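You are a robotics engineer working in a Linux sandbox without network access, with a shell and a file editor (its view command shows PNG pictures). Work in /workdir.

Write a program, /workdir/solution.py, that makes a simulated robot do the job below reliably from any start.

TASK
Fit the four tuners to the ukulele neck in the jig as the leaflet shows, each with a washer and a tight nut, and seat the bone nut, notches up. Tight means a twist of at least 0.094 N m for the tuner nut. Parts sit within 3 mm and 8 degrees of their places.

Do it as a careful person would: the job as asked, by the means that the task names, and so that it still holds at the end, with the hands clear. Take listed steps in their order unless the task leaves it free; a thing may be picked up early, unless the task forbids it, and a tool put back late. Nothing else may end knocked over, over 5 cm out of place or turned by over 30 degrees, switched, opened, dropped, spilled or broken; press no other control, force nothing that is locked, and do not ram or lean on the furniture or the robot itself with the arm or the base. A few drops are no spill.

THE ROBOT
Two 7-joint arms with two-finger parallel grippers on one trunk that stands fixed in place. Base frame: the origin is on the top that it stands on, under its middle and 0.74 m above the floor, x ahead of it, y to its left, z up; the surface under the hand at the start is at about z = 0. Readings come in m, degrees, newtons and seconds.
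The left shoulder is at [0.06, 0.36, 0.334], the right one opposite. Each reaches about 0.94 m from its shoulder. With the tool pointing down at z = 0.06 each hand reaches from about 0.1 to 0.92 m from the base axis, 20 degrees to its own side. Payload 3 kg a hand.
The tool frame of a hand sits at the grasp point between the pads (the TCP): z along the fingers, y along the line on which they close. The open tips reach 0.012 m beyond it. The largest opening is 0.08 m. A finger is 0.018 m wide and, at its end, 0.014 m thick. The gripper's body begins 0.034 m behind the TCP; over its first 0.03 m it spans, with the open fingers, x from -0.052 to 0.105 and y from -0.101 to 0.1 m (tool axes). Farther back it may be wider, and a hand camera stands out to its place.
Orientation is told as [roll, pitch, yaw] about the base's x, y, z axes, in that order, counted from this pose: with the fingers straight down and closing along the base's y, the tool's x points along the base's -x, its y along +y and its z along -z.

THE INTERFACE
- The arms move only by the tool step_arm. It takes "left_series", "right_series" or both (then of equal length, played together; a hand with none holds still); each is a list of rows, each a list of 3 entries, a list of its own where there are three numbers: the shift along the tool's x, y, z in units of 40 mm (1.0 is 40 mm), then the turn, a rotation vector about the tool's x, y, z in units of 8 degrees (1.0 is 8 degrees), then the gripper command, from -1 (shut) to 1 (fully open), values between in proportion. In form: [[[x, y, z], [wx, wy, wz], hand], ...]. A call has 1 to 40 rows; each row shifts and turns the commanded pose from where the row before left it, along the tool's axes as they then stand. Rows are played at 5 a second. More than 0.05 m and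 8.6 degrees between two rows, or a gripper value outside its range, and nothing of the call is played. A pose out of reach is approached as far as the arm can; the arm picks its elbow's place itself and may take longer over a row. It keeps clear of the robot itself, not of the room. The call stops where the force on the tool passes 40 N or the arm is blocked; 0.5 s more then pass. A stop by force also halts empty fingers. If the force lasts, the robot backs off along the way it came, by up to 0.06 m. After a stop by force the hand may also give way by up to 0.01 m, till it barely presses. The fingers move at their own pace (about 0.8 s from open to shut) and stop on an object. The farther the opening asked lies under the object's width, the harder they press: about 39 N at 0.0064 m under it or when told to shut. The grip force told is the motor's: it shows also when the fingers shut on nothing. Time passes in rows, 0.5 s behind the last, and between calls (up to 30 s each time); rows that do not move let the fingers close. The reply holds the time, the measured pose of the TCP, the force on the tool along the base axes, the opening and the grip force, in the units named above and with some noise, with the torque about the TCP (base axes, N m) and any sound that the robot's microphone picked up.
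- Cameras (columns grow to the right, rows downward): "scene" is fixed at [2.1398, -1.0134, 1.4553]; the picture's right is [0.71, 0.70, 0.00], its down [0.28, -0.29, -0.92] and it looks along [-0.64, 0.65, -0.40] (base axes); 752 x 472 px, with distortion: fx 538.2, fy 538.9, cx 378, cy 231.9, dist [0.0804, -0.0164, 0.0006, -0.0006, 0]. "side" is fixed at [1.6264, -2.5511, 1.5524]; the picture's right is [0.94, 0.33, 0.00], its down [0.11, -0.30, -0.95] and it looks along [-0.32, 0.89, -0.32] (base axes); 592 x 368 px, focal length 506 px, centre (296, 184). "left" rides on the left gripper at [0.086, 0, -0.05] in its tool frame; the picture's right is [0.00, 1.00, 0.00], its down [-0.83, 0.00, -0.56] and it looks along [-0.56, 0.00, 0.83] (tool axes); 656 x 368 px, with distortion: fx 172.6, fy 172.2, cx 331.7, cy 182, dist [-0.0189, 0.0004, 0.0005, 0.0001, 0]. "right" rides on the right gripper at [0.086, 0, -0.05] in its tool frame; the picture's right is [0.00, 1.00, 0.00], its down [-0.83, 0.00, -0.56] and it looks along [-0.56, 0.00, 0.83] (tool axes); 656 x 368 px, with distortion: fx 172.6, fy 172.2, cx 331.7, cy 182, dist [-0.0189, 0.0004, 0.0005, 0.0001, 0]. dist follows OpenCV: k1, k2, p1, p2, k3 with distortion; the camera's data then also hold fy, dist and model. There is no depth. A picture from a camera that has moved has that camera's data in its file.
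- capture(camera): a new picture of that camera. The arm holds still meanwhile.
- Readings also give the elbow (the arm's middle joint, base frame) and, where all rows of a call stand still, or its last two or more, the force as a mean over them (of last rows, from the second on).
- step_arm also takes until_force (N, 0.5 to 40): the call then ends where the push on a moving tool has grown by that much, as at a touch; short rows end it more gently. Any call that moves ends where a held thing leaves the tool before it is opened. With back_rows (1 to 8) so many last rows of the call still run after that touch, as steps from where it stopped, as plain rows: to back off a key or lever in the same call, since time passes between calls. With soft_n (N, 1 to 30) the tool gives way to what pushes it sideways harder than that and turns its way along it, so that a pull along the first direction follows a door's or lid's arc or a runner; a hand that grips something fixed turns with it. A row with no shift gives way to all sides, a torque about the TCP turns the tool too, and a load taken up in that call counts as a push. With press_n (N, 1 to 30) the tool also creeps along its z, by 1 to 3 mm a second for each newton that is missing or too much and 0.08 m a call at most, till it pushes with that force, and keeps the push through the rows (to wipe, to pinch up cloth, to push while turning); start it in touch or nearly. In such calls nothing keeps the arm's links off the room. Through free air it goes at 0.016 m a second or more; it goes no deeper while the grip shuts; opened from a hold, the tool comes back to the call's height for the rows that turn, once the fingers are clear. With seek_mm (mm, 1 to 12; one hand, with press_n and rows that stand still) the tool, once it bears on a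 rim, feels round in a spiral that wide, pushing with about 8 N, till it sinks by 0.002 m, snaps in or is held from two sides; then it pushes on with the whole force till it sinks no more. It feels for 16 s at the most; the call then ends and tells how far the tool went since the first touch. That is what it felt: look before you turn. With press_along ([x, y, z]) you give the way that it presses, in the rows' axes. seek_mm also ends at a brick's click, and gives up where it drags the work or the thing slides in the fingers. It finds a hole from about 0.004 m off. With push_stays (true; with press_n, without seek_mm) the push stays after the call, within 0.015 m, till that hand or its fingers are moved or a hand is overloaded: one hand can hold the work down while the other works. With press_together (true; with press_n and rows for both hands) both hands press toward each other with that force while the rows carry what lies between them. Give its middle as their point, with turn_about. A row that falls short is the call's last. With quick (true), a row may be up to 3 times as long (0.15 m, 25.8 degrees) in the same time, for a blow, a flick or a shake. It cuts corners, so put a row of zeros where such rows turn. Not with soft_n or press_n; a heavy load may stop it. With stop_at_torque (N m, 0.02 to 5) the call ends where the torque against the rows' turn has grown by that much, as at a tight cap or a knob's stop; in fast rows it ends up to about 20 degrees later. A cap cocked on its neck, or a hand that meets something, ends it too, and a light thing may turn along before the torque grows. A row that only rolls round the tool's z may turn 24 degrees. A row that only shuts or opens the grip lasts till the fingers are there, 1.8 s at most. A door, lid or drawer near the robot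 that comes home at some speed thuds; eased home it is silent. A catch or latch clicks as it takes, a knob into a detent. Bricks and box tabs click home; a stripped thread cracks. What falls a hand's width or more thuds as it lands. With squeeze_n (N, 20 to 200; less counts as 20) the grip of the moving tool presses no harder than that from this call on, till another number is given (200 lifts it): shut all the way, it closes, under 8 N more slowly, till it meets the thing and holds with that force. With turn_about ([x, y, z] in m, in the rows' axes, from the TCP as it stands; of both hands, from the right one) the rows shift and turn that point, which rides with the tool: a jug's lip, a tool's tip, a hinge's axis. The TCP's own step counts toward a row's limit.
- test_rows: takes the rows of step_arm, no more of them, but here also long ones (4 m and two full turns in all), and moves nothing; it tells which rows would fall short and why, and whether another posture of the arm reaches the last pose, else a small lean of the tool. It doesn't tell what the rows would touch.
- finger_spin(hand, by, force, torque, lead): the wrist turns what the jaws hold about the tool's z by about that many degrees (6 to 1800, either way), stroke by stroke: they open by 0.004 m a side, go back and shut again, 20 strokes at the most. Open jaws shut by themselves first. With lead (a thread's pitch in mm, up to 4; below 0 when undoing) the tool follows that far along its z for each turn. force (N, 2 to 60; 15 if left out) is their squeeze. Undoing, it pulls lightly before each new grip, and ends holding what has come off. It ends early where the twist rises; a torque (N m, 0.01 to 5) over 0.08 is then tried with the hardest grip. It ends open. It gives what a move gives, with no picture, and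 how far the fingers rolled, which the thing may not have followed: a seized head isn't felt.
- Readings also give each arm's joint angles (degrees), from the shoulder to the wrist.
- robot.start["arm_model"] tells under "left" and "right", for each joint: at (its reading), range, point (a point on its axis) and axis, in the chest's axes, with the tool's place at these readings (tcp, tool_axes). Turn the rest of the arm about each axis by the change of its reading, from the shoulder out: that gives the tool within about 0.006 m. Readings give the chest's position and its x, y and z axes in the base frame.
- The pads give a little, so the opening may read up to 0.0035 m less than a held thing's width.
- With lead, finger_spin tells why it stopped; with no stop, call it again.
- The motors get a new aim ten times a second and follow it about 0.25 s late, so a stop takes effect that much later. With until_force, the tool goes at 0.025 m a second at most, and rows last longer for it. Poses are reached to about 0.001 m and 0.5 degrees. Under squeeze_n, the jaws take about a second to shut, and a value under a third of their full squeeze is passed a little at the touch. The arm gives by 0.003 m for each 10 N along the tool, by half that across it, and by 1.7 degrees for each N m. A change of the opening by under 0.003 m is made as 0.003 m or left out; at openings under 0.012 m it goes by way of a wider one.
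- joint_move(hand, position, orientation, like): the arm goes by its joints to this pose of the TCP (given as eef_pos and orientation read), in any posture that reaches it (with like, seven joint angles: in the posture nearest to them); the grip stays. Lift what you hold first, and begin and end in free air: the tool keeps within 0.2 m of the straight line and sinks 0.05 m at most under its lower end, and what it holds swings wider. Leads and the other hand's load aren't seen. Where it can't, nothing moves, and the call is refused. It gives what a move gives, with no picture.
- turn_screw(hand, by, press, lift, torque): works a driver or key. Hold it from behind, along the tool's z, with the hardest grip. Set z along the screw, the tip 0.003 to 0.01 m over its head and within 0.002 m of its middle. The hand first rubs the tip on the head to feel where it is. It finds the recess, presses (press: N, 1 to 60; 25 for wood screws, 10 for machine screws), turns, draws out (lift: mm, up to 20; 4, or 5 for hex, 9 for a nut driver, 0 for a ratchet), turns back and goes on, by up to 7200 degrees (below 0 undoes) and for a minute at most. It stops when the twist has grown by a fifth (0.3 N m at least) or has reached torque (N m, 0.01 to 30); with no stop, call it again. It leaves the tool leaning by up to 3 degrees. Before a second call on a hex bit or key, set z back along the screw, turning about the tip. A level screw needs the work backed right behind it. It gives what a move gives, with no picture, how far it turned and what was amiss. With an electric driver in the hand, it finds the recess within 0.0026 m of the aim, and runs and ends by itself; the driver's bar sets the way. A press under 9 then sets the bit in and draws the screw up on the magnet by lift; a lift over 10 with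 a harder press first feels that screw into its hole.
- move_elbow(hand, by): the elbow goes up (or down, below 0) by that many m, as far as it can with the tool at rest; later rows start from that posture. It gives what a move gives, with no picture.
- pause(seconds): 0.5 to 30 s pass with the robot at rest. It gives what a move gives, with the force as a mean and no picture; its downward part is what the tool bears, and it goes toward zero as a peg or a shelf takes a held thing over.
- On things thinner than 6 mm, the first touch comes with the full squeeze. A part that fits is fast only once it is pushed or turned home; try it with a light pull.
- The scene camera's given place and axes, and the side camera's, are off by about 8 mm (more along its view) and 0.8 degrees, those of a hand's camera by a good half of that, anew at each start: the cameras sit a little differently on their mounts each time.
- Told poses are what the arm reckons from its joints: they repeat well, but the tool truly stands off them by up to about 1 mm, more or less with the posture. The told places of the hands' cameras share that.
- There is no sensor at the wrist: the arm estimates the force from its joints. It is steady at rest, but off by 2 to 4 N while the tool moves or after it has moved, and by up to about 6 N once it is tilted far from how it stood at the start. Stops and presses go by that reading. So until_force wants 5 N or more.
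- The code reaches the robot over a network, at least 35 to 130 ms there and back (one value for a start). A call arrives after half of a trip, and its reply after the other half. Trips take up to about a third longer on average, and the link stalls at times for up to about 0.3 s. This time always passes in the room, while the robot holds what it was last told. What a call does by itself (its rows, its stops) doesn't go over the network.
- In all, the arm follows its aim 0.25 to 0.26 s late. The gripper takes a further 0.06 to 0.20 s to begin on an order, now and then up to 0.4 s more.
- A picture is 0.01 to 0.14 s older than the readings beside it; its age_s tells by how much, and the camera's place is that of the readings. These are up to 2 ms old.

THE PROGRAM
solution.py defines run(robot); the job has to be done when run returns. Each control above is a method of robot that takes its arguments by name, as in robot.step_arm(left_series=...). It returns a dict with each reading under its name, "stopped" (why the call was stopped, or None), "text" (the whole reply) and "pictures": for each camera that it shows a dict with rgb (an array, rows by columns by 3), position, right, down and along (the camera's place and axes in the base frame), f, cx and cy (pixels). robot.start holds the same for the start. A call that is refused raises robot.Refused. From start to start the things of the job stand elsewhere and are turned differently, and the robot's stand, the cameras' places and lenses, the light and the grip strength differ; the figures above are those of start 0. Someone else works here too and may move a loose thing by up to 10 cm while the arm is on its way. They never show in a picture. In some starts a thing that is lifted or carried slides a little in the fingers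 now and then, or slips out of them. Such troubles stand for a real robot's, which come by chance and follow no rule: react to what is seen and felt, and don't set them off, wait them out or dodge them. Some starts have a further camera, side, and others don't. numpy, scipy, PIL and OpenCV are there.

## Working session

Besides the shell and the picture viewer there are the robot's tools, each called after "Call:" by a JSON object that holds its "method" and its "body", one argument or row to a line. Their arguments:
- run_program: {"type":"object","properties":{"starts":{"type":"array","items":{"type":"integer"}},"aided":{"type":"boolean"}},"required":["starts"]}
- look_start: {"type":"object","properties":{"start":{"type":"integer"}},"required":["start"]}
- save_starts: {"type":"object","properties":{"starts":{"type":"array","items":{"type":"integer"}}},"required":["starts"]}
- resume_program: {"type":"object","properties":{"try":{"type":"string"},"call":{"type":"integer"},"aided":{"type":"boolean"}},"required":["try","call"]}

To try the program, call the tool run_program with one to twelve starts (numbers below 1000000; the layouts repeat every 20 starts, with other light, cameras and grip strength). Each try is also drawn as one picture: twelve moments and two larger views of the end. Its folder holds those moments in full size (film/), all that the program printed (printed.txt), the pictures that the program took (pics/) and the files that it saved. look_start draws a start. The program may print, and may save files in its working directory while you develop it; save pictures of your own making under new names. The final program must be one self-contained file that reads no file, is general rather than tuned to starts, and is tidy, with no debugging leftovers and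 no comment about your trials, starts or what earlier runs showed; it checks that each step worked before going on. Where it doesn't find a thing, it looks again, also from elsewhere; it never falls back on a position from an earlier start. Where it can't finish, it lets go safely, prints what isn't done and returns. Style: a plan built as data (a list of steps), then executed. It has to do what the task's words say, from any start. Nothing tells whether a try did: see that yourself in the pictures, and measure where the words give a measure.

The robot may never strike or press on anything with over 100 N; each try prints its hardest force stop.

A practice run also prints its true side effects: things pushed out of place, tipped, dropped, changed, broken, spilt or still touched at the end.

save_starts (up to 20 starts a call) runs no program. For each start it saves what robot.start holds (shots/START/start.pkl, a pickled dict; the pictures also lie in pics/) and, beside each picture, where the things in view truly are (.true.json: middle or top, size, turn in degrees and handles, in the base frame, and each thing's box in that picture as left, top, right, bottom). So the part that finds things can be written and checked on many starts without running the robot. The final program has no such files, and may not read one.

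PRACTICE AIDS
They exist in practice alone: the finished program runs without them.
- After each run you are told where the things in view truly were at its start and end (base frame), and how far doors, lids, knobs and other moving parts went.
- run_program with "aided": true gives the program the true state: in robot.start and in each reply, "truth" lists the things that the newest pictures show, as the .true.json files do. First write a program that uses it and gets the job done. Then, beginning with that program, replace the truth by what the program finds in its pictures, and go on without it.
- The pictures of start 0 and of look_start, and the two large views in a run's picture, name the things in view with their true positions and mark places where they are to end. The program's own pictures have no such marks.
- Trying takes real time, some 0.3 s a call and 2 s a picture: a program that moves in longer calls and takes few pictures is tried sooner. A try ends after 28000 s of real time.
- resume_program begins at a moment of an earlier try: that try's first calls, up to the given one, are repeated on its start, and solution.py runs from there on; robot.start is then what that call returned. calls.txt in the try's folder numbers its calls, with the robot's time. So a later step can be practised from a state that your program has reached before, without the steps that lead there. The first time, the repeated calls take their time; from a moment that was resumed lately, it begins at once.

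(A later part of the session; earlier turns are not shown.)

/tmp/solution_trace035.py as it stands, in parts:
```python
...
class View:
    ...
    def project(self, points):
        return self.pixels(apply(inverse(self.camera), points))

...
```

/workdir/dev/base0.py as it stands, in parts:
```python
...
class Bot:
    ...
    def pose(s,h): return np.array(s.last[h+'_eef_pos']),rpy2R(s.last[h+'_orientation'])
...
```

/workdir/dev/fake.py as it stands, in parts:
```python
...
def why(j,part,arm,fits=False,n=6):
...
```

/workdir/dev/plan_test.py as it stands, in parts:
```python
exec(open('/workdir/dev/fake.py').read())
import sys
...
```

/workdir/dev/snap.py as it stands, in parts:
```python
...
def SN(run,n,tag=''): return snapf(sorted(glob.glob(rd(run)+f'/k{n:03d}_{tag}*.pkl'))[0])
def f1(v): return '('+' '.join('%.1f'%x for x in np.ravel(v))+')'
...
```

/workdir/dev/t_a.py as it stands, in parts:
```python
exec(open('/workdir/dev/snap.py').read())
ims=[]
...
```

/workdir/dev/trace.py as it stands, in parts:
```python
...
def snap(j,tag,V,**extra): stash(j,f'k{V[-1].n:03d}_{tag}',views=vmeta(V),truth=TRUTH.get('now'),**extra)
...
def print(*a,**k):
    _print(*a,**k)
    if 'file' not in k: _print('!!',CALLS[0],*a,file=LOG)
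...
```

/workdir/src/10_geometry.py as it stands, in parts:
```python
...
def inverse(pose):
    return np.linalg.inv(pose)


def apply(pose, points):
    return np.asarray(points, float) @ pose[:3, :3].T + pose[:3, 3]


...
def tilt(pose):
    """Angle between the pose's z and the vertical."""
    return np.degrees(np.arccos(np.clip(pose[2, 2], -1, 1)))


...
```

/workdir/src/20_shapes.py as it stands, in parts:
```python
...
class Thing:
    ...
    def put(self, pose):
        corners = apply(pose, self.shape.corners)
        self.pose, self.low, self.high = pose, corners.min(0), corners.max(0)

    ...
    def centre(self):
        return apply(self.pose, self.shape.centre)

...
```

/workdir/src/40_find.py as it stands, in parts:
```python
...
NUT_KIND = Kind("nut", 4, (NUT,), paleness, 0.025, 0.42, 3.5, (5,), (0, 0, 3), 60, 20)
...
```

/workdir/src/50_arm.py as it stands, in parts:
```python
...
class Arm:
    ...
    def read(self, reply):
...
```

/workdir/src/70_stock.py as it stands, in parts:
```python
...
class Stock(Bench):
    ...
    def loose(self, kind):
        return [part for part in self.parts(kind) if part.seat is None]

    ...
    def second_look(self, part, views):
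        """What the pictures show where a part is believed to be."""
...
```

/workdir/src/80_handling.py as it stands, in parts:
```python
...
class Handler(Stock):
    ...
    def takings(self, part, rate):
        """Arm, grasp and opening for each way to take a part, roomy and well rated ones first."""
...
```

```bash
cd /workdir; cat src/40_* | sed -n 1,275p; cat dev/snap.py; cat dev/fake.py
```

```text
# ---------------------------------------------------------------- finding things in pictures

def blurred(image, sigma):
    return cv2.GaussianBlur(image.astype(np.float32), (0, 0), sigma)


def peaks(image, apart, count):
    """Indices of the highest local maxima."""
    rows, columns = np.nonzero(image == cv2.dilate(image, np.ones((apart, apart))))
    order = np.argsort(-image[rows, columns])[:count]
    return list(zip(rows[order], columns[order]))


def best_fit(shape, poses, views, slack, reaches, hidden_by=()):
    """The pose that matches best after fitting, and its match."""
    fitted = [fit(shape, pose, views, slack, reaches, hidden_by) for pose in poses]
    pose = max(fitted, key=lambda pose: evidence(shape, pose, views, hidden_by))
    return pose, match(shape, pose, views, hidden_by)


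def find_mat(views):
    """Find the mat with a camera whose place on the hand is still rough, and improve that."""
    arm, options = views[0].arm, []
    poses = spread([turn(Z, yaw) for yaw in steps(15, 1.5)], grid(400 + steps(120, 6), steps(240, 8), (-10, 0, 10)))
    for pose, reaches in itertools.product(search(MAT, poses, views, 3, 6, 3, 12), ((8, 6, 5), (5, 5, 4))):
        arm.mount = arm.told_mount
        pose = fit_mount(arm, MAT, raised(pose, -pose[2, 3]), views, reaches + COARSE[2:])
        options.append((match(MAT, pose, views), pose, arm.mount))
    _, pose, arm.mount = max(options, key=lambda option: option[0])
    return pose


def find_flat(shape, near, reach, swing, views, hidden_by=()):
    """Find a big thing that stands flat, within a reach and a swing of a pose."""
    poses = spread([near @ turn(Z, yaw) for yaw in steps(swing, 1.5)], grid(*(steps(r, 4) for r in reach)))
    poses = [near, *search(shape, poses, views, 1.5, 5, count=4)]
    return best_fit(shape, poses, views, (4, 4, 0, 0, 0, 2), COARSE, hidden_by)


def neck_cells(mat):
    return apply(mat, grid(np.arange(-90, 260, 5), steps(520, 5), [45]).reshape(-1, 3))


def find_upright_neck(mat, views):
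    """Find the neck, starting from the red of its head."""
    cells, poses = neck_cells(mat), []
    red = np.max([view.pick(blurred(view.shades[..., 0] - view.shades[..., 1], 4) * view.open_pixels,
                            view.project(cells)) for view in views], 0)
    places = cells[np.argsort(-red)[:500], None] + np.outer((-25, -5, 15, 35), Z)
    heads = spread([turn(Z, yaw) for yaw in range(0, 360, 9)], places, HEAD.centre)
    for head in search(HEAD, heads, views, 2, 3, count=6, apart=15):
        head = fit(HEAD, head, views, (5, 5, 10, 5, 5, 5), (5, 4, 3, 2))
        centre, across = apply(head, HEAD.centre), unit(np.cross(head[:3, 1], Z))
        swings = [about(centre, turn(Z, yaw) @ turn(across, pitch)) for yaw in steps(10, 1) for pitch in steps(14, 2)]
        poses += search(NECK, np.array(swings) @ head, views)
    return best_fit(NECK, poses, views, (3, 3, 5, 4, 4, 3), COARSE)


def neck_mask(view, cells):
    """Where a picture shows the neck, which is rosier than the mat and the pale wood on the cells."""
    rosy = blurred(view.shades @ (1, -2, 1), 1)
    mask = rosy > np.percentile(view.pick(rosy, view.project(cells[view.shows(cells)])), 80) + 0.12
    return blurred(np.where(view.open_pixels, cv2.dilate(mask.astype(np.uint8), np.ones((3, 3))), 0.6), 1.5)


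def find_fallen_neck(mat, before, views):
    """Find the neck rolled over by any angle, by its colour and its edges; it points about as it did before."""
    cells, options = neck_cells(mat), []
    masks = [neck_mask(view, cells) for view in views]

    def cover(points):
        return np.mean([view.pick(mask, view.project(points)) for view, mask in zip(views, masks)], 0)

    def best_of(poses):
        corners = (poses[:, :3, :3] @ NECK.corners.T + poses[:, :3, 3:]).transpose(0, 2, 1)
        return poses[np.argsort(-cover(corners).mean(1) - 0.5 * rough_match(NECK, poses, views, 1.5, 12))[:4]]

    places = cells[np.argsort(-cover(cells))[:300], :2].astype(np.float32)
    way, middle = cv2.fitLine(places, cv2.DIST_WELSCH, 20, 0.01, 0.01).reshape(2, 2)
    line = shift(*middle, 50) @ turn(Z, bearing(way * np.sign(way @ before[:2, 1])) - 90)
    for roll, along in itertools.product(range(0, 360, 30), (-60, 60)):
        poses = [line @ shift(0, along) @ turn(Y, roll) @ shift(*-NECK_AXIS)]
        for scale, count in ((1.0, 2000), (0.4, 150), (0.2, 150), (0.1, 100)):
            poses = best_of(scattered(poses, NECK_AXIS, count, scale * np.array([10, 45, 10]), scale * np.array([3, 15, 3])))
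        options.append(fit(NECK, poses[0], views, (3, 3, 5, 4, 4, 3), COARSE[2:]))
    pose = best_of(np.array(options))[0]
    return pose, match(NECK, pose, views)


class Ground:
    """The height of the table and of the level tops of some things."""

    def __init__(self, things):
        self.heights = np.zeros((1600, 1000), np.float32)
        tops = [apply(thing.pose, solid.corners) for thing in things for solid in thing.shape.solids]
        for top in sorted(tops, key=lambda top: top[:, 2].max()):
            corners = np.round(top[:, :2] + (0, 800)).astype(np.int32)
            cv2.fillConvexPoly(self.heights, cv2.convexHull(corners), float(top[:, 2].max()))

    def under(self, points):
        return self.heights[np.clip(points[..., 1] + 800.5, 0, 1599).astype(int),
                            np.clip(points[..., 0] + 0.5, 0, 999).astype(int)]

    def settle(self, shape, poses):
        """The poses, raised or lowered till the shape touches the ground."""
        points = shape.skeleton[::len(shape.skeleton) // 60 + 1]
        points = np.vstack([points, shape.corners[::len(shape.corners) // 60 + 1]]).astype(np.float32)
        points = points @ poses[:, :3, :3].transpose(0, 2, 1).astype(np.float32) + poses[:, None, :3, 3]
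        poses = poses.copy()
        poses[:, 2, 3] += (self.under(points) - points[..., 2]).max(1)
        return poses


def paleness(colours):
    """Grey and white stand out from the green mat, the wood and any mix of the two."""
    value = np.log(colours + 8.0) @ (0.4, -1.4, 1)
    return value + 1.5 - cv2.medianBlur(np.clip(value * 100 + 150, 0, 255).astype(np.uint8), 25) / 100


def beyond_wood(value):
    around = cv2.medianBlur(np.clip(value * 100 + 50, 0, 255).astype(np.uint8), 31) / 100 - 0.5
    return np.clip(value - np.maximum(around, np.percentile(around, 70)), 0, 0.7) / 4


def warmth(colours):
    """The orange knobs are warmer than the wood."""
    return beyond_wood(np.log(colours + 8.0) @ (1, 0, -1))


def yellowness(colours):
    """Brass is yellower than the wood, the mat and the neck."""
    red, green, blue = np.log(colours + 8.0).transpose(2, 0, 1)
    return beyond_wood(green - blue - 2 * np.maximum(0, red - green - 0.45))


@dataclass(frozen=True, eq=False)
class Kind:
    """A kind of loose part, and how it shows in pictures."""
    name: str
    count: int
    shapes: tuple
    cue: object  # colours to a map in which the part is a spot
    faintest: float  # spot that is worth a fit
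    sure: float  # match from close by that leaves no doubt
    spot_size: float
    spot_heights: tuple
    anchor: tuple  # where the spot is in the first shape; in its mirror image, y is opposite
    period: float  # turning by this about z changes nothing
    step: float  # between the orientations that are tried

    def anchor_of(self, shape):
        return np.multiply(self.anchor, (1, 1 if shape is self.shapes[0] else -1, 1))

    @cached_property
    def flat_turns(self):
        return [turn(Z, yaw) for yaw in np.arange(0, self.period, self.step / 2)]

    @cached_property
    def any_turns(self):
        most = 180 if self.period == 360 else 90
        return [turn(Z, yaw) @ turn(Y, lean) @ turn(Z, spin)
                for lean in np.arange(self.step, most + 1, self.step)
                for yaw in np.linspace(0, 360, 1 + int(360 * np.sin(np.radians(lean)) / self.step), False)
                for spin in np.arange(0, self.period, self.step)]


TUNER_KIND = Kind("tuner", 4, (TUNERS[1], TUNERS[-1]), warmth, 0.025, 0.35, 4, (7, 17, 28, 39), (30, 5, 6), 360, 12)
WASHER_KIND = Kind("washer", 4, (WASHER,), yellowness, 0.008, 0.4, 5, (2, 8), (0, 0, 1), 1, 15)
NUT_KIND = Kind("nut", 4, (NUT,), paleness, 0.025, 0.42, 3.5, (5,), (0, 0, 3), 60, 20)
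BONE_KIND = Kind("bone nut", 1, (BONE,), paleness, 0.025, 0.45, 7, (6,), (0, 0, 5), 180, 15)
KINDS = (TUNER_KIND, WASHER_KIND, BONE_KIND, NUT_KIND)


def spots(kind, cells, views, ground, hidden_by):
    """Places over a 1.5 mm grid of cells whose colour suggests a kind of part, likeliest first."""
    layers = []
    for height in kind.spot_heights:
        points = np.dstack([cells[..., :2], ground.under(cells) + height])
        total, weight, some = 0, 0.1, points[::4, ::4]
        for view in views:
            shown = np.kron(view.shows(some.reshape(-1, 3), hidden_by).reshape(some.shape[:2]), np.ones((4, 4)))
            shown = cv2.erode(shown[:points.shape[0], :points.shape[1]], np.ones((5, 5)))
            shown *= (200 / np.linalg.norm(points - view.eye, axis=2)) ** 3
            total, weight = total + shown * kind.cue(view.sample(view.rgb, view.project(points))), weight + shown
        layers.append((blurred(total / weight, kind.spot_size / 1.5), points))
    strength = np.max([layer for layer, _ in layers], 0)
    return [max(layers, key=lambda layer: layer[0][peak])[1][peak]
            for peak in peaks(strength, 9, 40) if strength[peak] > kind.faintest]


def laid_flat(shape, pose, views, ground, hidden_by):
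    """The pose refitted with the shape's most nearly upright axis exactly so, on the ground."""
    up = np.abs(pose[2, :3]).argmax()
    centre = apply(pose, shape.centre)
    pose = about(centre, onto(pose[:3, up] * np.sign(pose[2, up]), Z)) @ pose
    pose = raised(pose, ground.under(centre) - apply(pose, shape.corners)[:, 2].min())
    return fit(shape, pose, views, FLAT, FINE, hidden_by)


def notch_evidence(pose, views, hidden_by):
    """Above zero where the bone nut shows dark notches at this pose, below where they are lacking."""
    notches = grid((-1.5, 0, 1.5), (-13.5, -4.5, 4.5, 13.5), [BONE_HEIGHT]).reshape(-1, 3)
    across = apply(pose, notches[:, None] + np.outer((-2.2, 2.2, -0.6, 0, 0.6), Y))
    total = 0.0
    for view in views:
        facing = unit(view.eye - apply(pose, BONE.centre)) @ pose[:3, 2]
        light = view.sample(view.shades, view.project(across)).mean(2)
        darkness = np.clip(light[:, :2].min(1) - light[:, 2:].min(1), -0.03, 0.12)
        total += max(facing, 0) * (darkness - 0.02) @ view.shows(across[:, 3], hidden_by)
    return total


def tint(kind, point, views, hidden_by):
    """How strongly most views show the kind's colour at a point."""
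    cells = point + grid(steps(24, 1.5), steps(24, 1.5))[:, :, 0]
    shown = [blurred(kind.cue(view.sample(view.rgb, view.project(cells))), kind.spot_size / 1.5)[16, 16]
             for view in views if view.shows(point[None], hidden_by)[0]]
    return np.median(shown or [0])


def brassiness(shape, pose, views, hidden_by):
    """How much yellower than the wood the face of a ring gets in any picture."""
    points, found = apply(pose, ring(5.8, shape.centre[2] + shape.half[2] - 0.5, 16)), []
    for view in views:
        shown, yellow = view.shows(points, hidden_by), view.shades[..., 1] - view.shades[..., 2]
        if shown.sum() > 4:
            found.append(np.percentile(view.sample(yellow, view.project(points[None, shown])), 85)
                         - np.percentile(yellow[view.open_pixels > 0][::7], 85))
    return max(found, default=0.15)


def likeness(kind, shape, pose, spot, views, hidden_by):
    """The match of a part near a spot, if it can lie there and is of the right metal."""
    centre = apply(pose, [shape.centre])
    buried = any(thing.shape.distance(apply(inverse(thing.pose), centre))[0] < -1 for thing in hidden_by if not thing.kind)
    if buried or np.linalg.norm(apply(pose, kind.anchor_of(shape)) - spot) > 25:
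        return 0.0
    if (shape is WASHER and brassiness(shape, pose, views, hidden_by) < 0.12
            or shape is NUT and brassiness(shape, pose, views, hidden_by) > 0.17):
        return 0.0
    return match(shape, pose, views, hidden_by)


def identify(kind, spot, views, ground, hidden_by, thorough, guesses=()):
    """The part that best explains a spot; only flat or guessed poses are tried unless thorough."""
    views = sorted((view for view in views if view.shows(spot[None])[0]),
                   key=lambda view: np.linalg.norm(view.eye - spot))[:4]
    turns = kind.flat_turns + kind.any_turns * thorough
    shifts = steps(min(kind.spot_size * 1.8, (30000 / len(turns)) ** 0.5), 2)
    if not views:
        return Thing(kind.shapes[0], shift(*spot), kind)
    options = []
    for shape in kind.shapes:
        anchor = kind.anchor_of(shape)
        poses = ground.settle(shape, spread(turns, spot + grid(shifts, shifts), anchor))
        misfit = np.abs(poses[:, 2] @ np.r_[anchor, 1] - spot[2])
        poses = [*search(shape, poses[misfit < misfit.min() + 12], views, 1.7, 3, 40 if thorough else 4, 4), *guesses]
        for blur, scale, count in ((1.4, 1.0, 12), (0.8, 0.4, 3)):
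            near = scattered(poses, shape.centre, 200, scale * (1 + 0.12 * shape.half), scale * 6)
            poses = search(shape, near, views, blur, 2, count, 3)
        options.append((shape, best_fit(shape, [*poses, *guesses], views, FREE, COARSE[3:], hidden_by)[0]))
    shape, pose = max(options, key=lambda option: evidence(*option, views, hidden_by))
    ways_up = pose, pose @ about(shape.centre, turn(Y, 180))
    if kind is BONE_KIND:
        pose = max(ways_up, key=lambda way: notch_evidence(way, views, hidden_by))
    elif kind is not TUNER_KIND:
        pose = min(ways_up, key=tilt)
    flat = laid_flat(shape, pose, views, ground, hidden_by)
    free_match, flat_match = (likeness(kind, shape, option, spot, views, hidden_by) for option in (pose, flat))
    is_flat = flat_match > free_match - 0.05 and gap(flat, pose)[1] < (25 if kind is BONE_KIND else 12)
    return Thing(shape, flat if is_flat else pose, kind, max(free_match, flat_match))


exec(open('/workdir/dev/lib.py').read())
NAMED={k:v for k,v in globals().items() if isinstance(v,(Shape,Kind)) or k in ('Job','Arm','Thing')}; NAMED.update(T1=TUNERS[1],T2=TUNERS[-1])
class _U(pickle.Unpickler):
    def persistent_load(self,k): return None if k=='robot' else NAMED[k]
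def rd(run): return sorted(glob.glob(f'/workdir/runs/{run}*'),key=len)[0]
def picsin(d): return sorted((f for f in glob.glob(d+'/pics/*.png') if not f.split('/')[-1].startswith('000')),key=lambda f:int(f.split('/')[-1].split('_')[0]))
def pics(run): return picsin(rd(run))
def snapf(f):
    d=_U(open(f,'rb')).load(); j=d['job']; V=[]; P=picsin(f.rsplit('/',1)[0])
    for m in d.get('views',[]):
        p=P[m['n']-1]; js=json.load(open(p[:-3]+'json')); js['rgb']=cv2.imread(p)[:,:,::-1].copy(); a=getattr(j,m['name']); o=a.pose,a.opening; a.pose,a.opening=m['tool'],m['opening']; V.append(View(js,a)); a.pose,a.opening=o
    return j,V
def SN(run,n,tag=''): return snapf(sorted(glob.glob(rd(run)+f'/k{n:03d}_{tag}*.pkl'))[0])
def f1(v): return '('+' '.join('%.1f'%x for x in np.ravel(v))+')'
def holder(j): return j.left if j.left.load else j.right
import re
def moveviews(run,j):
    """All views of a run, from moves.txt, with the mounts of job j."""
    d=rd(run); P=picsin(d); last={}; V={}
    for l in open(d+'/moves.txt'):
        w=l.split()
        if w[1]=='capture':
            n=int(w[2]); a=getattr(j,w[3]); p=P[n-1]; js=json.load(open(p[:-3]+'json')); js['rgb']=cv2.imread(p)[:,:,::-1].copy()
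            o=a.pose,a.opening; a.pose,a.opening=last[w[3]]; V[n]=View(js,a); a.pose,a.opening=o
        else:
            m=re.search(r'\(([-\d. ]+)\) \(([-\d. ]+)\) F \([^)]*\) w([-\d.]+)',l); T=shift(*map(float,m[1].split())); T[:3,:3]=Rotation.from_euler('xyz',list(map(float,m[2].split())),degrees=True).as_matrix(); last[w[2]]=(T@FINGERS_DOWN,float(m[3]))
    return V
def JOB(run,name): return _U(open(rd(run)+'/'+name+'.pkl','rb')).load()['job']
exec(open('/workdir/dev/lib.py').read())
START=pickle.load(open('/workdir/shots/0/start.pkl','rb'))
PARTS=pickle.load(open('/workdir/data/parts.pkl','rb'))
KN={k.name:k for k in KINDS}
class FakeRobot:
    start=START
    class Refused(Exception): pass
    def test_rows(self,**k): return {}
def fake_move(self,*poses,**k):
    self.aim=self.pose=poses[-1]; self.opening=self.held_width if self.load else self.asked_opening
    if self.load: self.load.put(self.pose@self.hold)
    return True
def fake_job(s):
    Arm.move=fake_move; Arm.look=lambda self:None; Arm.grip=lambda self,o,q=0:setattr(self,'asked_opening',o); Arm.holds=lambda self,w:True
    Job.check_still_there=Job.check_hold=Job.refit_jig=Job.find_missing=lambda *a,**k:True
    j=Job(FakeRobot()); b,T=BIG(s); j.things=[T[3],T[2],T[0],T[1]]; j.mat,j.leaflet,j.jig,j.neck=j.things
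    for k,side,pose,*r in PARTS[s]:
        if k=='washer': continue
        kind=KN[k]; sh=kind.shapes[side<0]
        if kind is NUT_KIND and tilt(pose)>90: pose=pose@about(NUT.centre,turn(Y,180))
        j.things.append(Thing(sh,pose,kind,.5))
    for x,y in PEGS: j.things.append(Thing(WASHER,j.mat.pose@shift(x,y,18),WASHER_KIND,.8))
    return j
def nm(j,t): return t.kind.name if t.kind else {MAT:'mat',JIG:'jig',NECK:'neck',LEAFLET:'leaf'}[t.shape]
def worst(j,arm,pose,opening):
    mv=dict(fing=Thing(finger_shape(round(opening)),pose),hand=Thing(HAND,pose),fore=arm.forearm(pose))
    return min([(round(float(m.low[2]),1),k,'table') for k,m in mv.items()]+[(round(float(m.clearance(t)),1),k,nm(j,t)) for k,m in mv.items() for t in j.things])
def why(j,part,arm,fits=False,n=6):
    out=[]
    for g in RECIPES[part.shape].grasps:
        p=part.pose@g.pose
        if hand_tilt(p)<50 and (g.lowest is not None or not fits):
            w=min(worst(j,arm,p,g.width+5),worst(j,arm,p,g.width+2),worst(j,arm,drawn_back(p,10),g.width+5))
            out.append((w,arm.reaches(p,3),f'tilt {hand_tilt(p):.0f} yaw {tool_yaw(p):.0f} w{g.width} wr {np.linalg.norm(arm.wrist(p)[0]-arm.shoulder):.0f} j7 {arm.wrist(p)[1]:.0f}'))
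    for r in (True,False):
        for o in sorted([o for o in out if o[1]==r],reverse=True)[:n]: print('  ',o)
def whyroute(j,arm,end):
    start=arm.aim; tight=[(p[:3,3],j.room(arm,p)-1) for p in (start,end)]; print('   from',start[:3,3],round(tool_yaw(start)),'to',end[:3,3],round(tool_yaw(end)),round(hand_tilt(end)),[round(t[1],1) for t in tight])
    for way in list(j.ways(arm,start,end))[::3]:
        for p in between([start]+way,12,7):
            need=min([9.]+[r+.2*np.linalg.norm(p[:3,3]-q) for q,r in tight])
            if not(arm.reaches(p,0) or np.linalg.norm(p[:3,3]-start[:3,3])<40) or j.room(arm,p)<need:
                print('    ',p[:3,3].round(),round(tool_yaw(p)),'wr',round(np.linalg.norm(arm.wrist(p)[0]-arm.shoulder)),round(arm.wrist(p)[1]),worst(j,arm,p,arm.asked_opening),round(j.room(arm,p),1),round(need,1)); break
```

```bash
cd /workdir; cat > dev/t23.py <<'E'
exec(open('/workdir/dev/snap.py').read())
src=open('/workdir/dev/fake.py').read().split('\n',1)[1]; exec(src)
j,V=SN('040_start23',148,'look')
p=[t for t in j.loose(NUT_KIND)][0]
f=j.second_look(p,V); p.put(f.pose)
print(f1(p.centre),tilt(p.pose), 'mat',f1(apply(inverse(j.mat.pose),p.centre)),'leaflet',f1(apply(inverse(j.mat.pose),j.leaflet.pose[:3,3])),'axis',f1((inverse(j.mat.pose)@p.pose)[:3,2]*100))
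for a in (j.left,): why(j,p,a,n=12)
print(len(list(j.takings(p,lambda *_:0))))
import cv2
ims=[]
for v in V:
    c=v.project(p.centre[None])[0].astype(int); im=v.rgb[max(0,c[1]-45):c[1]+45,max(0,c[0]-60):c[0]+60]; ims.append(cv2.resize(im,(480,360),interpolation=cv2.INTER_CUBIC))
cv2.imwrite('v/a.png',np.hstack(ims)[:,:,::-1])
E
rm -f v/a.png; python dev/t23.py; grep -n "nut" runs/040_start11/log.txt | sed -n 1,200p | cut -c1-150 | tail -60
```

```text
(340.5 326.4 7.1) 55.79736388873965 mat (-85.9 365.8 7.1) leaflet (-212.6 -9.1 0.0) axis (21.7 79.8 56.2)
   ((-1.4, 'fing', 'table'), np.True_, 'tilt 13 yaw 83 w14.0 wr 261 j7 84')
   ((-1.4, 'fing', 'table'), np.True_, 'tilt 13 yaw -97 w14.0 wr 261 j7 -96')
   ((-1.5, 'fing', 'mat'), np.True_, 'tilt 13 yaw 83 w14.0 wr 261 j7 94')
   ((-1.5, 'fing', 'mat'), np.True_, 'tilt 13 yaw -97 w14.0 wr 261 j7 -86')
   ((-2.2, 'fing', 'mat'), np.True_, 'tilt 37 yaw 66 w14.0 wr 256 j7 27')
   ((-2.2, 'fing', 'mat'), np.True_, 'tilt 28 yaw 66 w14.0 wr 231 j7 32')
   ((-2.2, 'fing', 'mat'), np.True_, 'tilt 28 yaw -114 w14.0 wr 231 j7 -148')
   ((-2.3, 'fing', 'mat'), np.True_, 'tilt 19 yaw 83 w14.0 wr 265 j7 103')
   ((-2.3, 'fing', 'mat'), np.True_, 'tilt 19 yaw -97 w14.0 wr 265 j7 -77')
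   ((-2.4, 'fing', 'mat'), np.True_, 'tilt 19 yaw 66 w14.0 wr 213 j7 41')
   ((-2.4, 'fing', 'mat'), np.True_, 'tilt 19 yaw -114 w14.0 wr 213 j7 -139')
   ((-2.5, 'fing', 'mat'), np.True_, 'tilt 14 yaw 66 w14.0 wr 206 j7 53')
   ((-3.1, 'fing', 'mat'), np.False_, 'tilt 28 yaw 66 w14.0 wr 203 j7 126')
   ((-4.9, 'fing', 'mat'), np.False_, 'tilt 28 yaw 66 w14.0 wr 204 j7 127')
   ((-5.4, 'fing', 'mat'), np.False_, 'tilt 24 yaw 74 w14.0 wr 231 j7 117')
   ((-5.9, 'fing', 'mat'), np.False_, 'tilt 24 yaw 74 w14.0 wr 230 j7 116')
   ((-6.0, 'fing', 'table'), np.False_, 'tilt 28 yaw 66 w14.0 wr 205 j7 128')
   ((-8.1, 'hand', 'table'), np.False_, 'tilt 30 yaw 56 w13.1 wr 210 j7 118')
   ((-8.4, 'hand', 'table'), np.False_, 'tilt 30 yaw 56 w14.0 wr 210 j7 119')
   ((-9.8, 'hand', 'table'), np.False_, 'tilt 30 yaw 56 w14.0 wr 210 j7 123')
   ((-9.8, 'hand', 'table'), np.False_, 'tilt 30 yaw 56 w13.1 wr 210 j7 123')
   ((-11.0, 'hand', 'table'), np.False_, 'tilt 34 yaw 74 w14.0 wr 239 j7 126')
   ((-11.2, 'hand', 'table'), np.False_, 'tilt 30 yaw 56 w14.0 wr 211 j7 127')
   ((-11.5, 'hand', 'table'), np.False_, 'tilt 30 yaw 56 w13.1 wr 211 j7 128')
0
299:  forget nut (-22.0 -211.6 80.6) y158 t52 s0.34 true+549.7
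301:  hunch nut (-47.5 -197.9 31.5) y-135 t40 s0.47
302:  hunch nut (60.6 -145.0 22.1) y-131 t65 s0.47
303:  hunch nut (57.7 -178.9 31.9) y60 t77 s0.38
304:  look 384 nut (-53.3 -188.3 23.0) y-85 t86 s0.50 true+542.0 moved 16.0
305:  look 387 nut (-54.7 -194.6 33.8) y-145 t70 s0.45 true+548.4 moved 13.3
306:  look 390 nut (-54.1 -199.0 31.4) y-137 t62 s0.44 true+628.2 moved 4.9
307:  forget nut (-54.1 -199.0 31.4) y-137 t62 s0.44 true+628.2
308:  look 393 nut (58.8 -144.4 19.8) y-140 t55 s0.38 moved 2.5
309:  forget nut (60.6 -145.0 22.1) y-131 t65 s0.47
310:  look 396 nut (66.1 -173.6 20.3) y-113 t53 s0.51 moved 11.9
311:  look 399 nut (66.8 -173.4 21.2) y-87 t88 s0.38 moved 0.9
312:  forget nut (66.1 -173.6 20.3) y-113 t53 s0.51
314:  hunch nut (-8.8 206.1 82.0) y-37 t58 s0.66 true+217.0
315:  hunch nut (6.4 209.8 88.1) y-19 t56 s0.50 true+208.3
316:  hunch nut (-0.6 257.8 15.0) y48 t13 s0.43 true+156.3
317:  look 407 nut (-13.7 202.1 87.4) y-5 t89 s0.37 true+224.6 moved 7.8
318:  forget nut (-8.8 206.1 82.0) y-37 t58 s0.66 true+217.0
319:  look 410 nut (6.9 208.3 88.0) y-15 t64 s0.36 true+209.2 moved 1.8
320:  forget nut (6.4 209.8 88.1) y-19 t56 s0.50 true+208.3
321:  look 413 nut (-2.9 258.5 14.9) y61 t3 s0.38 true+157.9 moved 2.4
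322:  forget nut (-0.6 257.8 15.0) y48 t13 s0.43 true+156.3
324:  hunch nut (-10.6 208.7 76.7) y-75 t31 s0.49 true+213.8
325:  hunch nut (-42.0 220.4 20.6) y48 t43 s0.42 true+214.4
326:  hunch nut (-13.1 212.7 79.4) y48 t29 s0.41 true+213.1
327:  look 421 nut (-13.8 202.0 86.4) y-2 t87 s0.35 true+224.3 moved 11.4
328:  forget nut (-10.6 208.7 76.7) y-75 t31 s0.49 true+213.8
329:  look 424 nut (-49.0 219.5 27.8) y-48 t61 s0.39 true+221.0 moved 9.6
330:  forget nut (-42.0 220.4 20.6) y48 t43 s0.42 true+214.4
331:  look 427 nut (-17.3 202.8 81.1) y-70 t58 s0.42 true+224.0 moved 11.9
332:  look 430 nut (-18.6 201.3 86.6) y-39 t90 s0.30 true+227.3 moved 4.4
333:  forget nut (-17.3 202.8 81.1) y-70 t58 s0.42 true+224.0
334:  look 433 nut (209.9 332.2 10.0) y-23 t0 s0.74 true+0.4 moved 0.5
335:  look 433 nut (201.9 288.1 10.0) y-8 t0 s0.81 true+0.4 moved 0.5
337:  take left nut True tilt 0 yaw -23 open+14 cost 0 w12.2 miss (-0.2 0.0 0.4)
346:== 16 screw on and tighten nut 2 call 1634 real 1879
348:  hunch nut (-51.1 303.7 13.8) y-0 t4 s0.46 true+148.7
349:  hunch nut (-48.6 259.2 13.9) y26 t13 s0.43 true+185.2
350:  hunch nut (-5.3 258.2 14.2) y25 t3 s0.43 true+157.9
351:  look 444 nut (-52.3 305.2 15.5) y-11 t2 s0.38 true+148.5 moved 2.4
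352:  forget nut (-51.1 303.7 13.8) y-0 t4 s0.46 true+148.7
353:  look 447 nut (-52.7 259.8 14.0) y19 t16 s0.39 true+186.4 moved 2.8
354:  forget nut (-48.6 259.2 13.9) y26 t13 s0.43 true+185.2
355:  look 450 nut (-5.6 258.3 14.4) y47 t1 s0.38 true+158.0 moved 0.3
356:  forget nut (-5.3 258.2 14.2) y25 t3 s0.43 true+157.9
358:  hunch nut (-8.4 205.3 81.0) y-30 t58 s0.69 true+215.7
359:  hunch nut (7.0 204.9 84.8) y-97 t57 s0.45 true+209.4
360:  hunch nut (-3.1 258.4 14.9) y-11 t8 s0.43 true+155.8
361:  look 458 nut (-9.2 202.4 87.4) y161 t86 s0.42 true+220.4 moved 6.0
362:  forget nut (-8.4 205.3 81.0) y-30 t58 s0.69 true+215.7
363:  look 461 nut (2.9 202.5 87.3) y4 t86 s0.38 true+214.1 moved 5.3
364:  forget nut (7.0 204.9 84.8) y-97 t57 s0.45 true+209.4
365:  look 464 nut (-5.5 258.6 15.0) y0 t1 s0.35 true+157.9 moved 2.7
366:  forget nut (-3.1 258.4 14.9) y-11 t8 s0.43 true+155.8
368:  hunch nut (-16.7 213.2 74.3) y52 t16 s0.42 true+211.4
369:  hunch nut (-13.0 158.5 78.1) y8 t20 s0.41 true+253.6
370:  hunch nut (-12.5 207.9 77.5) y-52 t23 s0.38 true+213.9
371:  look 472 nut (-20.5 208.3 87.8) y-62 t69 s0.37 true+222.6 moved 14.0
372:  forget nut (-16.7 213.2 74.3) y52 t16 s0.42 true+211.4
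373:  look 475 nut (-19.5 160.9 90.8) y-8 t74 s0.47 true+259.7 moved 12.4
```

View /workdir/v/a.png

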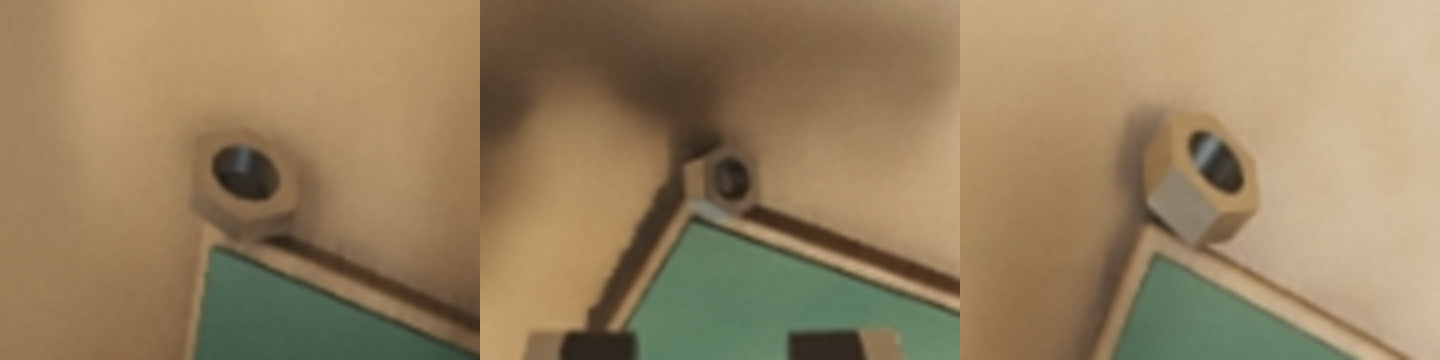

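```bash
cd /workdir; d=runs/040_start11; cat $d/printed.txt | head -20 | cut -c1-120; grep -n "^==\|^!!" $d/log.txt | cut -c1-120 | tail -42; sed -n 1,24p $d/log.txt | cut -c1-120 | grep nut
```

```text
put in tuner 4: the right arm was stopped on its way
put on washer 3: the jaws met something on their way down
put on washer 4: the jaws met something on their way down
screw on and tighten nut 3: the jaws did not close on the part
screw on and tighten nut 3: the jaws did not close on the part
screw on and tighten nut 3: the left arm was stopped on its way
screw on and tighten nut 4: there is no room to take hold of the part
screw on and tighten nut 4: no loose nut was found
screw on and tighten nut 4: no loose nut was found
screw on and tighten nut 4: no loose nut was found
screw on and tighten nut 4: the jaws did not close on the part
screw on and tighten nut 4: the jaws did not close on the part
Not done: screw on and tighten nut 4; seat the bone nut
1:== 0 find the jig and the neck call 0 real 0
3:== 1 calibrate the left camera call 11 real 33
5:== 2 find the small parts call 28 real 55
21:== 3 calibrate the right camera call 61 real 108
23:== 4 find the tuners call 78 real 125
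29:== 5 put in tuner 1 call 93 real 195
38:== 6 put in tuner 2 call 131 real 240
47:== 7 put in tuner 3 call 170 real 288
56:== 8 put in tuner 4 call 208 real 331
61:!! 227 put in tuner 4: the right arm was stopped on its way
101:== 9 make room for the neck call 401 real 608
154:== 10 lower the neck over the posts call 626 real 814
169:== 11 put on washer 1 call 801 real 920
180:== 12 put on washer 2 call 848 real 962
190:== 13 put on washer 3 call 893 real 1005
196:!! 908 put on washer 3: the jaws met something on their way down
208:== 14 put on washer 4 call 955 real 1062
213:!! 972 put on washer 4: the jaws met something on their way down
223:== 15 screw on and tighten nut 1 call 1022 real 1119
346:== 16 screw on and tighten nut 2 call 1634 real 1879
410:== 17 screw on and tighten nut 3 call 1925 real 2341
440:!! 2115 screw on and tighten nut 3: the jaws did not close on the part
443:!! 2134 screw on and tighten nut 3: the jaws did not close on the part
456:!! 2192 screw on and tighten nut 3: the left arm was stopped on its way
509:== 18 screw on and tighten nut 4 call 2444 real 3063
545:!! 2643 screw on and tighten nut 4: there is no room to take hold of the part
591:!! 2857 screw on and tighten nut 4: no loose nut was found
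659:!! 3197 screw on and tighten nut 4: no loose nut was found
723:!! 3493 screw on and tighten nut 4: no loose nut was found
819:!! 3957 screw on and tighten nut 4: the jaws did not close on the part
824:!! 3994 screw on and tighten nut 4: the jaws did not close on the part
825:!! 3994 Not done: screw on and tighten nut 4; seat the bone nut
826:== 99 let go call 3994 real 4584
827:== 20 move the hands clear call 3996 real 4586
  noticed 13 bone nut (39.2 330.9 20.0) y-180 t180 s0.73 true+0.5
  noticed 13 nut (-12.7 368.6 0.0) y-3 t0 s0.65 true+0.7
  noticed 13 nut (211.5 330.9 10.0) y38 t0 s0.63 true+0.4
  noticed 13 nut (203.4 286.8 10.0) y55 t0 s0.60 true+0.5
  hunch nut (150.7 171.3 6.6) y22 t11 s0.49 true+126.9
  hunch nut (-124.2 214.3 7.0) y-60 t46 s0.35 true+192.3
  look 16 nut (150.5 171.0 6.8) y22 t11 s0.42 true+127.2 moved 0.4
  forget nut (150.7 171.3 6.6) y22 t11 s0.49 true+126.9
  look 19 nut (-130.3 203.5 0.0) y54 t0 s0.00 true+202.6 moved 12.0
  forget nut (-124.2 214.3 7.0) y-60 t46 s0.35 true+192.3
```

```bash
cd /workdir; d=runs/040_start17; cat $d/printed.txt | head -30 | cut -c1-120; grep -n "^==" $d/log.txt | cut -c1-120 | tail -12; wc -l $d/log.txt
```

```text
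put on washer 1: the left arm was stopped on its way
put on washer 4: the jaws did not close on the part
put on washer 4: no loose washer was found
seat the bone nut: there is no room to take hold of the part
seat the bone nut: there is no room to take hold of the part
seat the bone nut: there is no room to take hold of the part
seat the bone nut: there is no room to take hold of the part
seat the bone nut: the bone nut could not be set up for fitting
seat the bone nut: the bone nut could not be set up for fitting
Not done: seat the bone nut
68:== 10 lower the neck over the posts call 278 real 392
83:== 11 put on washer 1 call 347 real 463
111:== 12 put on washer 2 call 506 real 653
144:== 13 put on washer 3 call 692 real 861
157:== 14 put on washer 4 call 782 real 964
227:== 15 screw on and tighten nut 1 call 1152 real 1404
247:== 16 screw on and tighten nut 2 call 1241 real 1748
259:== 17 screw on and tighten nut 3 call 1282 real 2078
271:== 18 screw on and tighten nut 4 call 1323 real 2345
283:== 19 seat the bone nut call 1367 real 2672
339:== 99 let go call 1695 real 3009
340:== 20 move the hands clear call 1697 real 3011
341 runs/040_start17/log.txt
```

```bash
cd /workdir; d=runs/040_start17; sed -n '83,246p' $d/log.txt | grep -v "hunch\|forget" | cut -c1-130
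```

```text
== 11 put on washer 1 call 347 real 463
  look 95 washer (-0.5 304.4 18.0) y3 t0 s0.72 true+0.5 moved 0.2
  look 95 washer (-46.7 304.4 18.0) y-10 t0 s0.72 true+0.4 moved 0.5
  look 95 washer (-0.5 258.4 18.0) y1 t0 s0.72 true+0.4 moved 0.2
  look 95 nut (-0.8 316.8 10.0) y-12 t0 s0.69 true+0.5 moved 0.3
  hover 96 m0.63 w68 (-0.2 0.3 0.0)
  take left washer True tilt 0 yaw -80 open+14 cost 0 w15.5 miss (0.1 0.0 -0.3)
  jig 97 1 True (0.2 -0.4) m0.58
   STOP 371 step_arm stopped in row 5 (left hand): the held thing left the tool; the commanded pose is now the measured one
!! 371 put on washer 1: the left arm was stopped on its way
 search head
  jig 100 3 True (-0.1 0.4) m0.60
 survey (21.6 -171.8 110.8)
 survey (70.0 -110.0 10.0)
 survey (70.0 -350.0 10.0)
 survey (70.0 110.0 10.0)
 survey (70.0 350.0 10.0)
  look 128 washer (-45.9 304.5 18.0) y-9 t0 s0.86 true+0.4 moved 0.1
  look 128 washer (-46.4 258.3 18.0) y-21 t0 s0.70 true+0.3 moved 0.3
  look 128 nut (-0.3 317.1 10.0) y-9 t0 s0.65 true+0.7 moved 0.4
  hover 129 m0.74 w68 (0.0 -0.4 0.0)
  take left washer True tilt 0 yaw -39 open+14 cost 0 w15.8 miss (0.0 0.0 0.2)
  jig 130 1 True (0.4 -0.4) m0.58
  jig 131 2 True (-0.1 0.0) m0.56
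   tap (0.4 -0.2 9.6)
  jig 134 3 True (-0.1 0.3) m0.54
  look 134 washer (18.3 -172.4 72.0) y0 t9 s0.53 true+0.3 moved 1.3
== 12 put on washer 2 call 506 real 653
 search head
  jig 137 3 True (-0.0 -0.2) m0.58
 survey (21.6 -171.8 110.8)
  look 145 washer (-62.3 -172.6 18.5) y173 t90 s0.00 true+96.5 moved 0.8
  look 148 washer (32.6 -107.2 30.7) y-75 t88 s0.00 true+79.2 moved 6.1
 survey (70.0 -110.0 10.0)
  look 156 washer (-57.7 -82.6 28.0) y-126 t79 s0.00 true+126.1 moved 3.0
  look 159 washer (-59.7 -185.4 30.5) y177 t90 s0.00 true+90.4 moved 4.6
 survey (70.0 -350.0 10.0)
 survey (70.0 110.0 10.0)
 survey (70.0 350.0 10.0)
  look 177 washer (-29.9 142.3 28.4) y-8 t14 s0.00 true+112.6 moved 13.9
  look 180 washer (-1.1 258.8 18.0) y15 t0 s0.85 true+0.3 moved 0.2
  look 180 washer (-47.1 258.3 18.0) y-4 t0 s0.75 true+0.5 moved 0.5
  look 180 nut (-1.2 317.4 10.0) y-11 t0 s0.68 true+0.8 moved 0.4
  hover 181 m0.65 w67 (0.1 0.3 0.0)
  take left washer True tilt 15 yaw -82 open+14 cost 8 w15.8 miss (0.3 0.0 0.2)
  jig 182 1 True (0.2 -0.0) m0.37
  jig 183 2 True (-0.3 -0.0) m0.48
   tap (0.3 -0.1 9.8)
  jig 186 3 True (0.4 -0.5) m0.52
  look 186 washer (-19.7 -172.9 72.0) y11 t0 s0.47 true+0.6 moved 0.7
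== 13 put on washer 3 call 692 real 861
 survey (-21.6 132.2 23.1)
 survey (70.0 110.0 10.0)
 survey (70.0 350.0 10.0)
  noticed 201 washer (-106.1 329.1 6.1) y-20 t14 s0.44 true+258.2
  look 204 washer (-45.3 259.5 18.0) y-25 t0 s0.81 true+0.2 moved 0.4
  hover 205 m0.70 w68 (0.5 0.4 0.0)
  take left washer True tilt 10 yaw -84 open+14 cost 5 w16.0 miss (-0.3 0.0 -0.3)
  jig 206 1 True (-0.3 0.2) m0.54
  jig 207 2 True (0.0 0.1) m0.55
   tap (0.5 -0.4 10.2)
  jig 210 3 True (0.4 0.1) m0.55
  look 210 washer (18.0 -127.1 72.0) y-52 t0 s0.46 true+0.3 moved 0.6
== 14 put on washer 4 call 782 real 964
  look 213 washer (-106.6 328.7 5.9) y-20 t15 s0.43 true+93.0 moved 0.8
  look 213 nut (-107.4 327.5 0.0) y8 t0 s0.59 true+0.7 moved 0.6
  hover 214 m0.43 w59 (0.7 1.0 0.0)
!! 799 put on washer 4: the jaws did not close on the part
  look 217 washer (-109.9 335.6 3.0) y0 t16 s0.00 true+104.1 moved 8.5
  look 217 nut (-109.3 334.7 0.0) y73 t0 s0.68 true+0.5 moved 7.5
 survey (-104.0 329.5 6.7)
 survey (70.0 350.0 10.0)
 survey (70.0 110.0 10.0)
 survey (70.0 -110.0 10.0)
 survey (70.0 -350.0 10.0)
!! 887 put on washer 4: no loose washer was found
 survey (-104.0 329.5 6.7)
  noticed 247 nut (-109.3 334.8 0.0) y16 t0 s0.66 true+0.5
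  noticed 247 nut (-0.3 317.3 10.0) y51 t0 s0.62 true+0.4
  noticed 247 nut (94.8 374.8 0.0) y53 t0 s0.62 true+0.3
  look 250 bone nut (97.0 364.5 20.8) y-89 t158 s0.49 true+138.1 moved 4.7
  look 250 nut (94.6 374.8 0.0) y57 t0 s0.61 true+0.3 moved 0.2
  look 253 bone nut (99.8 364.9 17.3) y-90 t152 s0.49 true+135.7 moved 3.9
  look 253 nut (94.9 374.9 0.0) y-4 t0 s0.78 true+0.3 moved 0.0
  look 256 bone nut (106.7 364.3 15.8) y-90 t155 s0.36 true+128.6 moved 7.3
  look 256 nut (95.0 374.9 0.0) y57 t0 s0.75 true+0.3 moved 0.1
  look 259 bone nut (5.4 203.7 80.3) y90 t104 s0.66 true+291.9 moved 4.7
  look 262 bone nut (-4.9 202.9 81.6) y90 t118 s0.65 true+300.3 moved 10.4
  look 265 bone nut (-4.5 203.6 79.8) y88 t105 s0.63 moved 0.9
  look 268 bone nut (-5.9 203.3 81.4) y88 t115 s0.69 true+301.0 moved 1.6
  look 271 nut (-11.8 202.8 81.5) y159 t74 s0.30 true+131.4 moved 7.6
  look 271 bone nut (-5.1 193.6 80.7) y-71 t106 s0.68 true+300.2 moved 1.2
  look 274 nut (3.6 213.5 80.3) y-34 t67 s0.48 true+126.7 moved 3.4
  look 274 bone nut (-5.9 201.8 84.8) y89 t135 s0.69 true+301.5 moved 2.0
  look 277 nut (-0.1 198.8 88.4) y167 t77 s0.35 true+137.9 moved 12.0
  look 277 bone nut (-5.0 203.1 81.3) y88 t115 s0.66 true+300.3 moved 1.0
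  look 280 nut (-42.9 217.9 22.4) y-9 t87 s0.24 true+111.3 moved 4.4
  look 280 bone nut (-5.4 205.5 81.1) y84 t109 s0.46 true+299.4 moved 2.2
 survey (70.0 350.0 10.0)
  noticed 285 nut (139.4 293.2 10.0) y-16 t0 s0.65 true+0.6
 survey (70.0 110.0 10.0)
  look 293 washer (0.3 316.3 13.3) y20 t29 s0.49 true+104.7 moved 3.2
  look 293 nut (-0.2 317.1 10.0) y50 t0 s0.79 true+0.3 moved 0.3
  look 296 washer (-0.3 317.4 14.7) y2 t13 s0.37 true+73.9 moved 1.7
  look 296 nut (-0.3 316.9 10.0) y49 t0 s0.71 true+0.3 moved 0.2
 survey (70.0 -110.0 10.0)
 survey (70.0 -350.0 10.0)
  look 309 washer (-19.2 -172.4 72.0) y7 t0 s0.57 true+0.6 moved 12.2
  look 312 washer (-19.4 -172.6 72.0) y9 t0 s0.52 true+0.5 moved 0.3
  look 315 washer (-19.4 -172.7 72.0) y9 t0 s0.57 true+0.4 moved 0.1
  look 318 washer (-19.5 -172.3 72.0) y156 t0 s0.53 true+0.8 moved 0.4
  hover 319 m0.67 w52 (-0.0 -0.3 0.0)
  take right washer True tilt 0 yaw 51 open+14 cost 40 w15.0 miss (0.1 0.0 0.5)
  jig 320 1 True (-0.7 0.5) m0.64
  jig 321 2 True (0.0 0.0) m0.51
   tap (0.4 0.0 9.9)
  jig 324 3 True (0.3 0.1) m0.60
  look 324 washer (-19.0 -126.7 72.0) y-180 t0 s0.58 true+0.9 moved 0.5
== 15 screw on and tighten nut 1 call 1152 real 1404
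  look 327 nut (-0.2 316.3 10.0) y50 t0 s0.81 true+0.4 moved 0.2
  hover 328 m0.67 w76 (-0.3 0.2 0.0)
  take left nut True tilt 0 yaw -70 open+14 cost 12 w12.2 miss (0.3 0.0 0.5)
  set aside nut (55.0 275.0 11.3) y30 t0 s0.81 true+69.2
  look 331 nut (94.6 374.3 0.0) y56 t0 s0.64 true+0.3 moved 0.2
  hover 332 m0.45 w84 (-0.2 -0.1 0.0)
  take left nut True tilt 0 yaw -93 open+14 cost 25 w14.1 miss (-0.2 0.0 -0.0)
  set aside nut (103.3 238.3 10.2) y150 t0 s0.64 true+60.5
  look 335 nut (-109.3 333.8 0.0) y12 t0 s0.71 true+0.8 moved 0.4
  hover 336 m0.73 w76 (0.3 0.3 0.0)
  take left nut True tilt 0 yaw 12 open+9 cost 0 w12.3 miss (-0.0 0.0 0.6)
  jig 337 1 True (0.1 -0.4) m0.65
  jig 338 2 True (0.1 0.0) m0.61
   tap (-0.3 -0.1 6.7)
   spin 720.0 (443.6 -63.4 92.4) 
   spin 720.0 (444.3 -62.7 88.4) 
   spin 720.0 (444.4 -62.8 87.5) 
   spin 12.0 (443.7 -64.0 86.9) the twist at the wrist rose to the torque asked fo
   spin 64.0 (444.9 -63.6 87.9) the twist at the wrist rose to the torque asked fo
```

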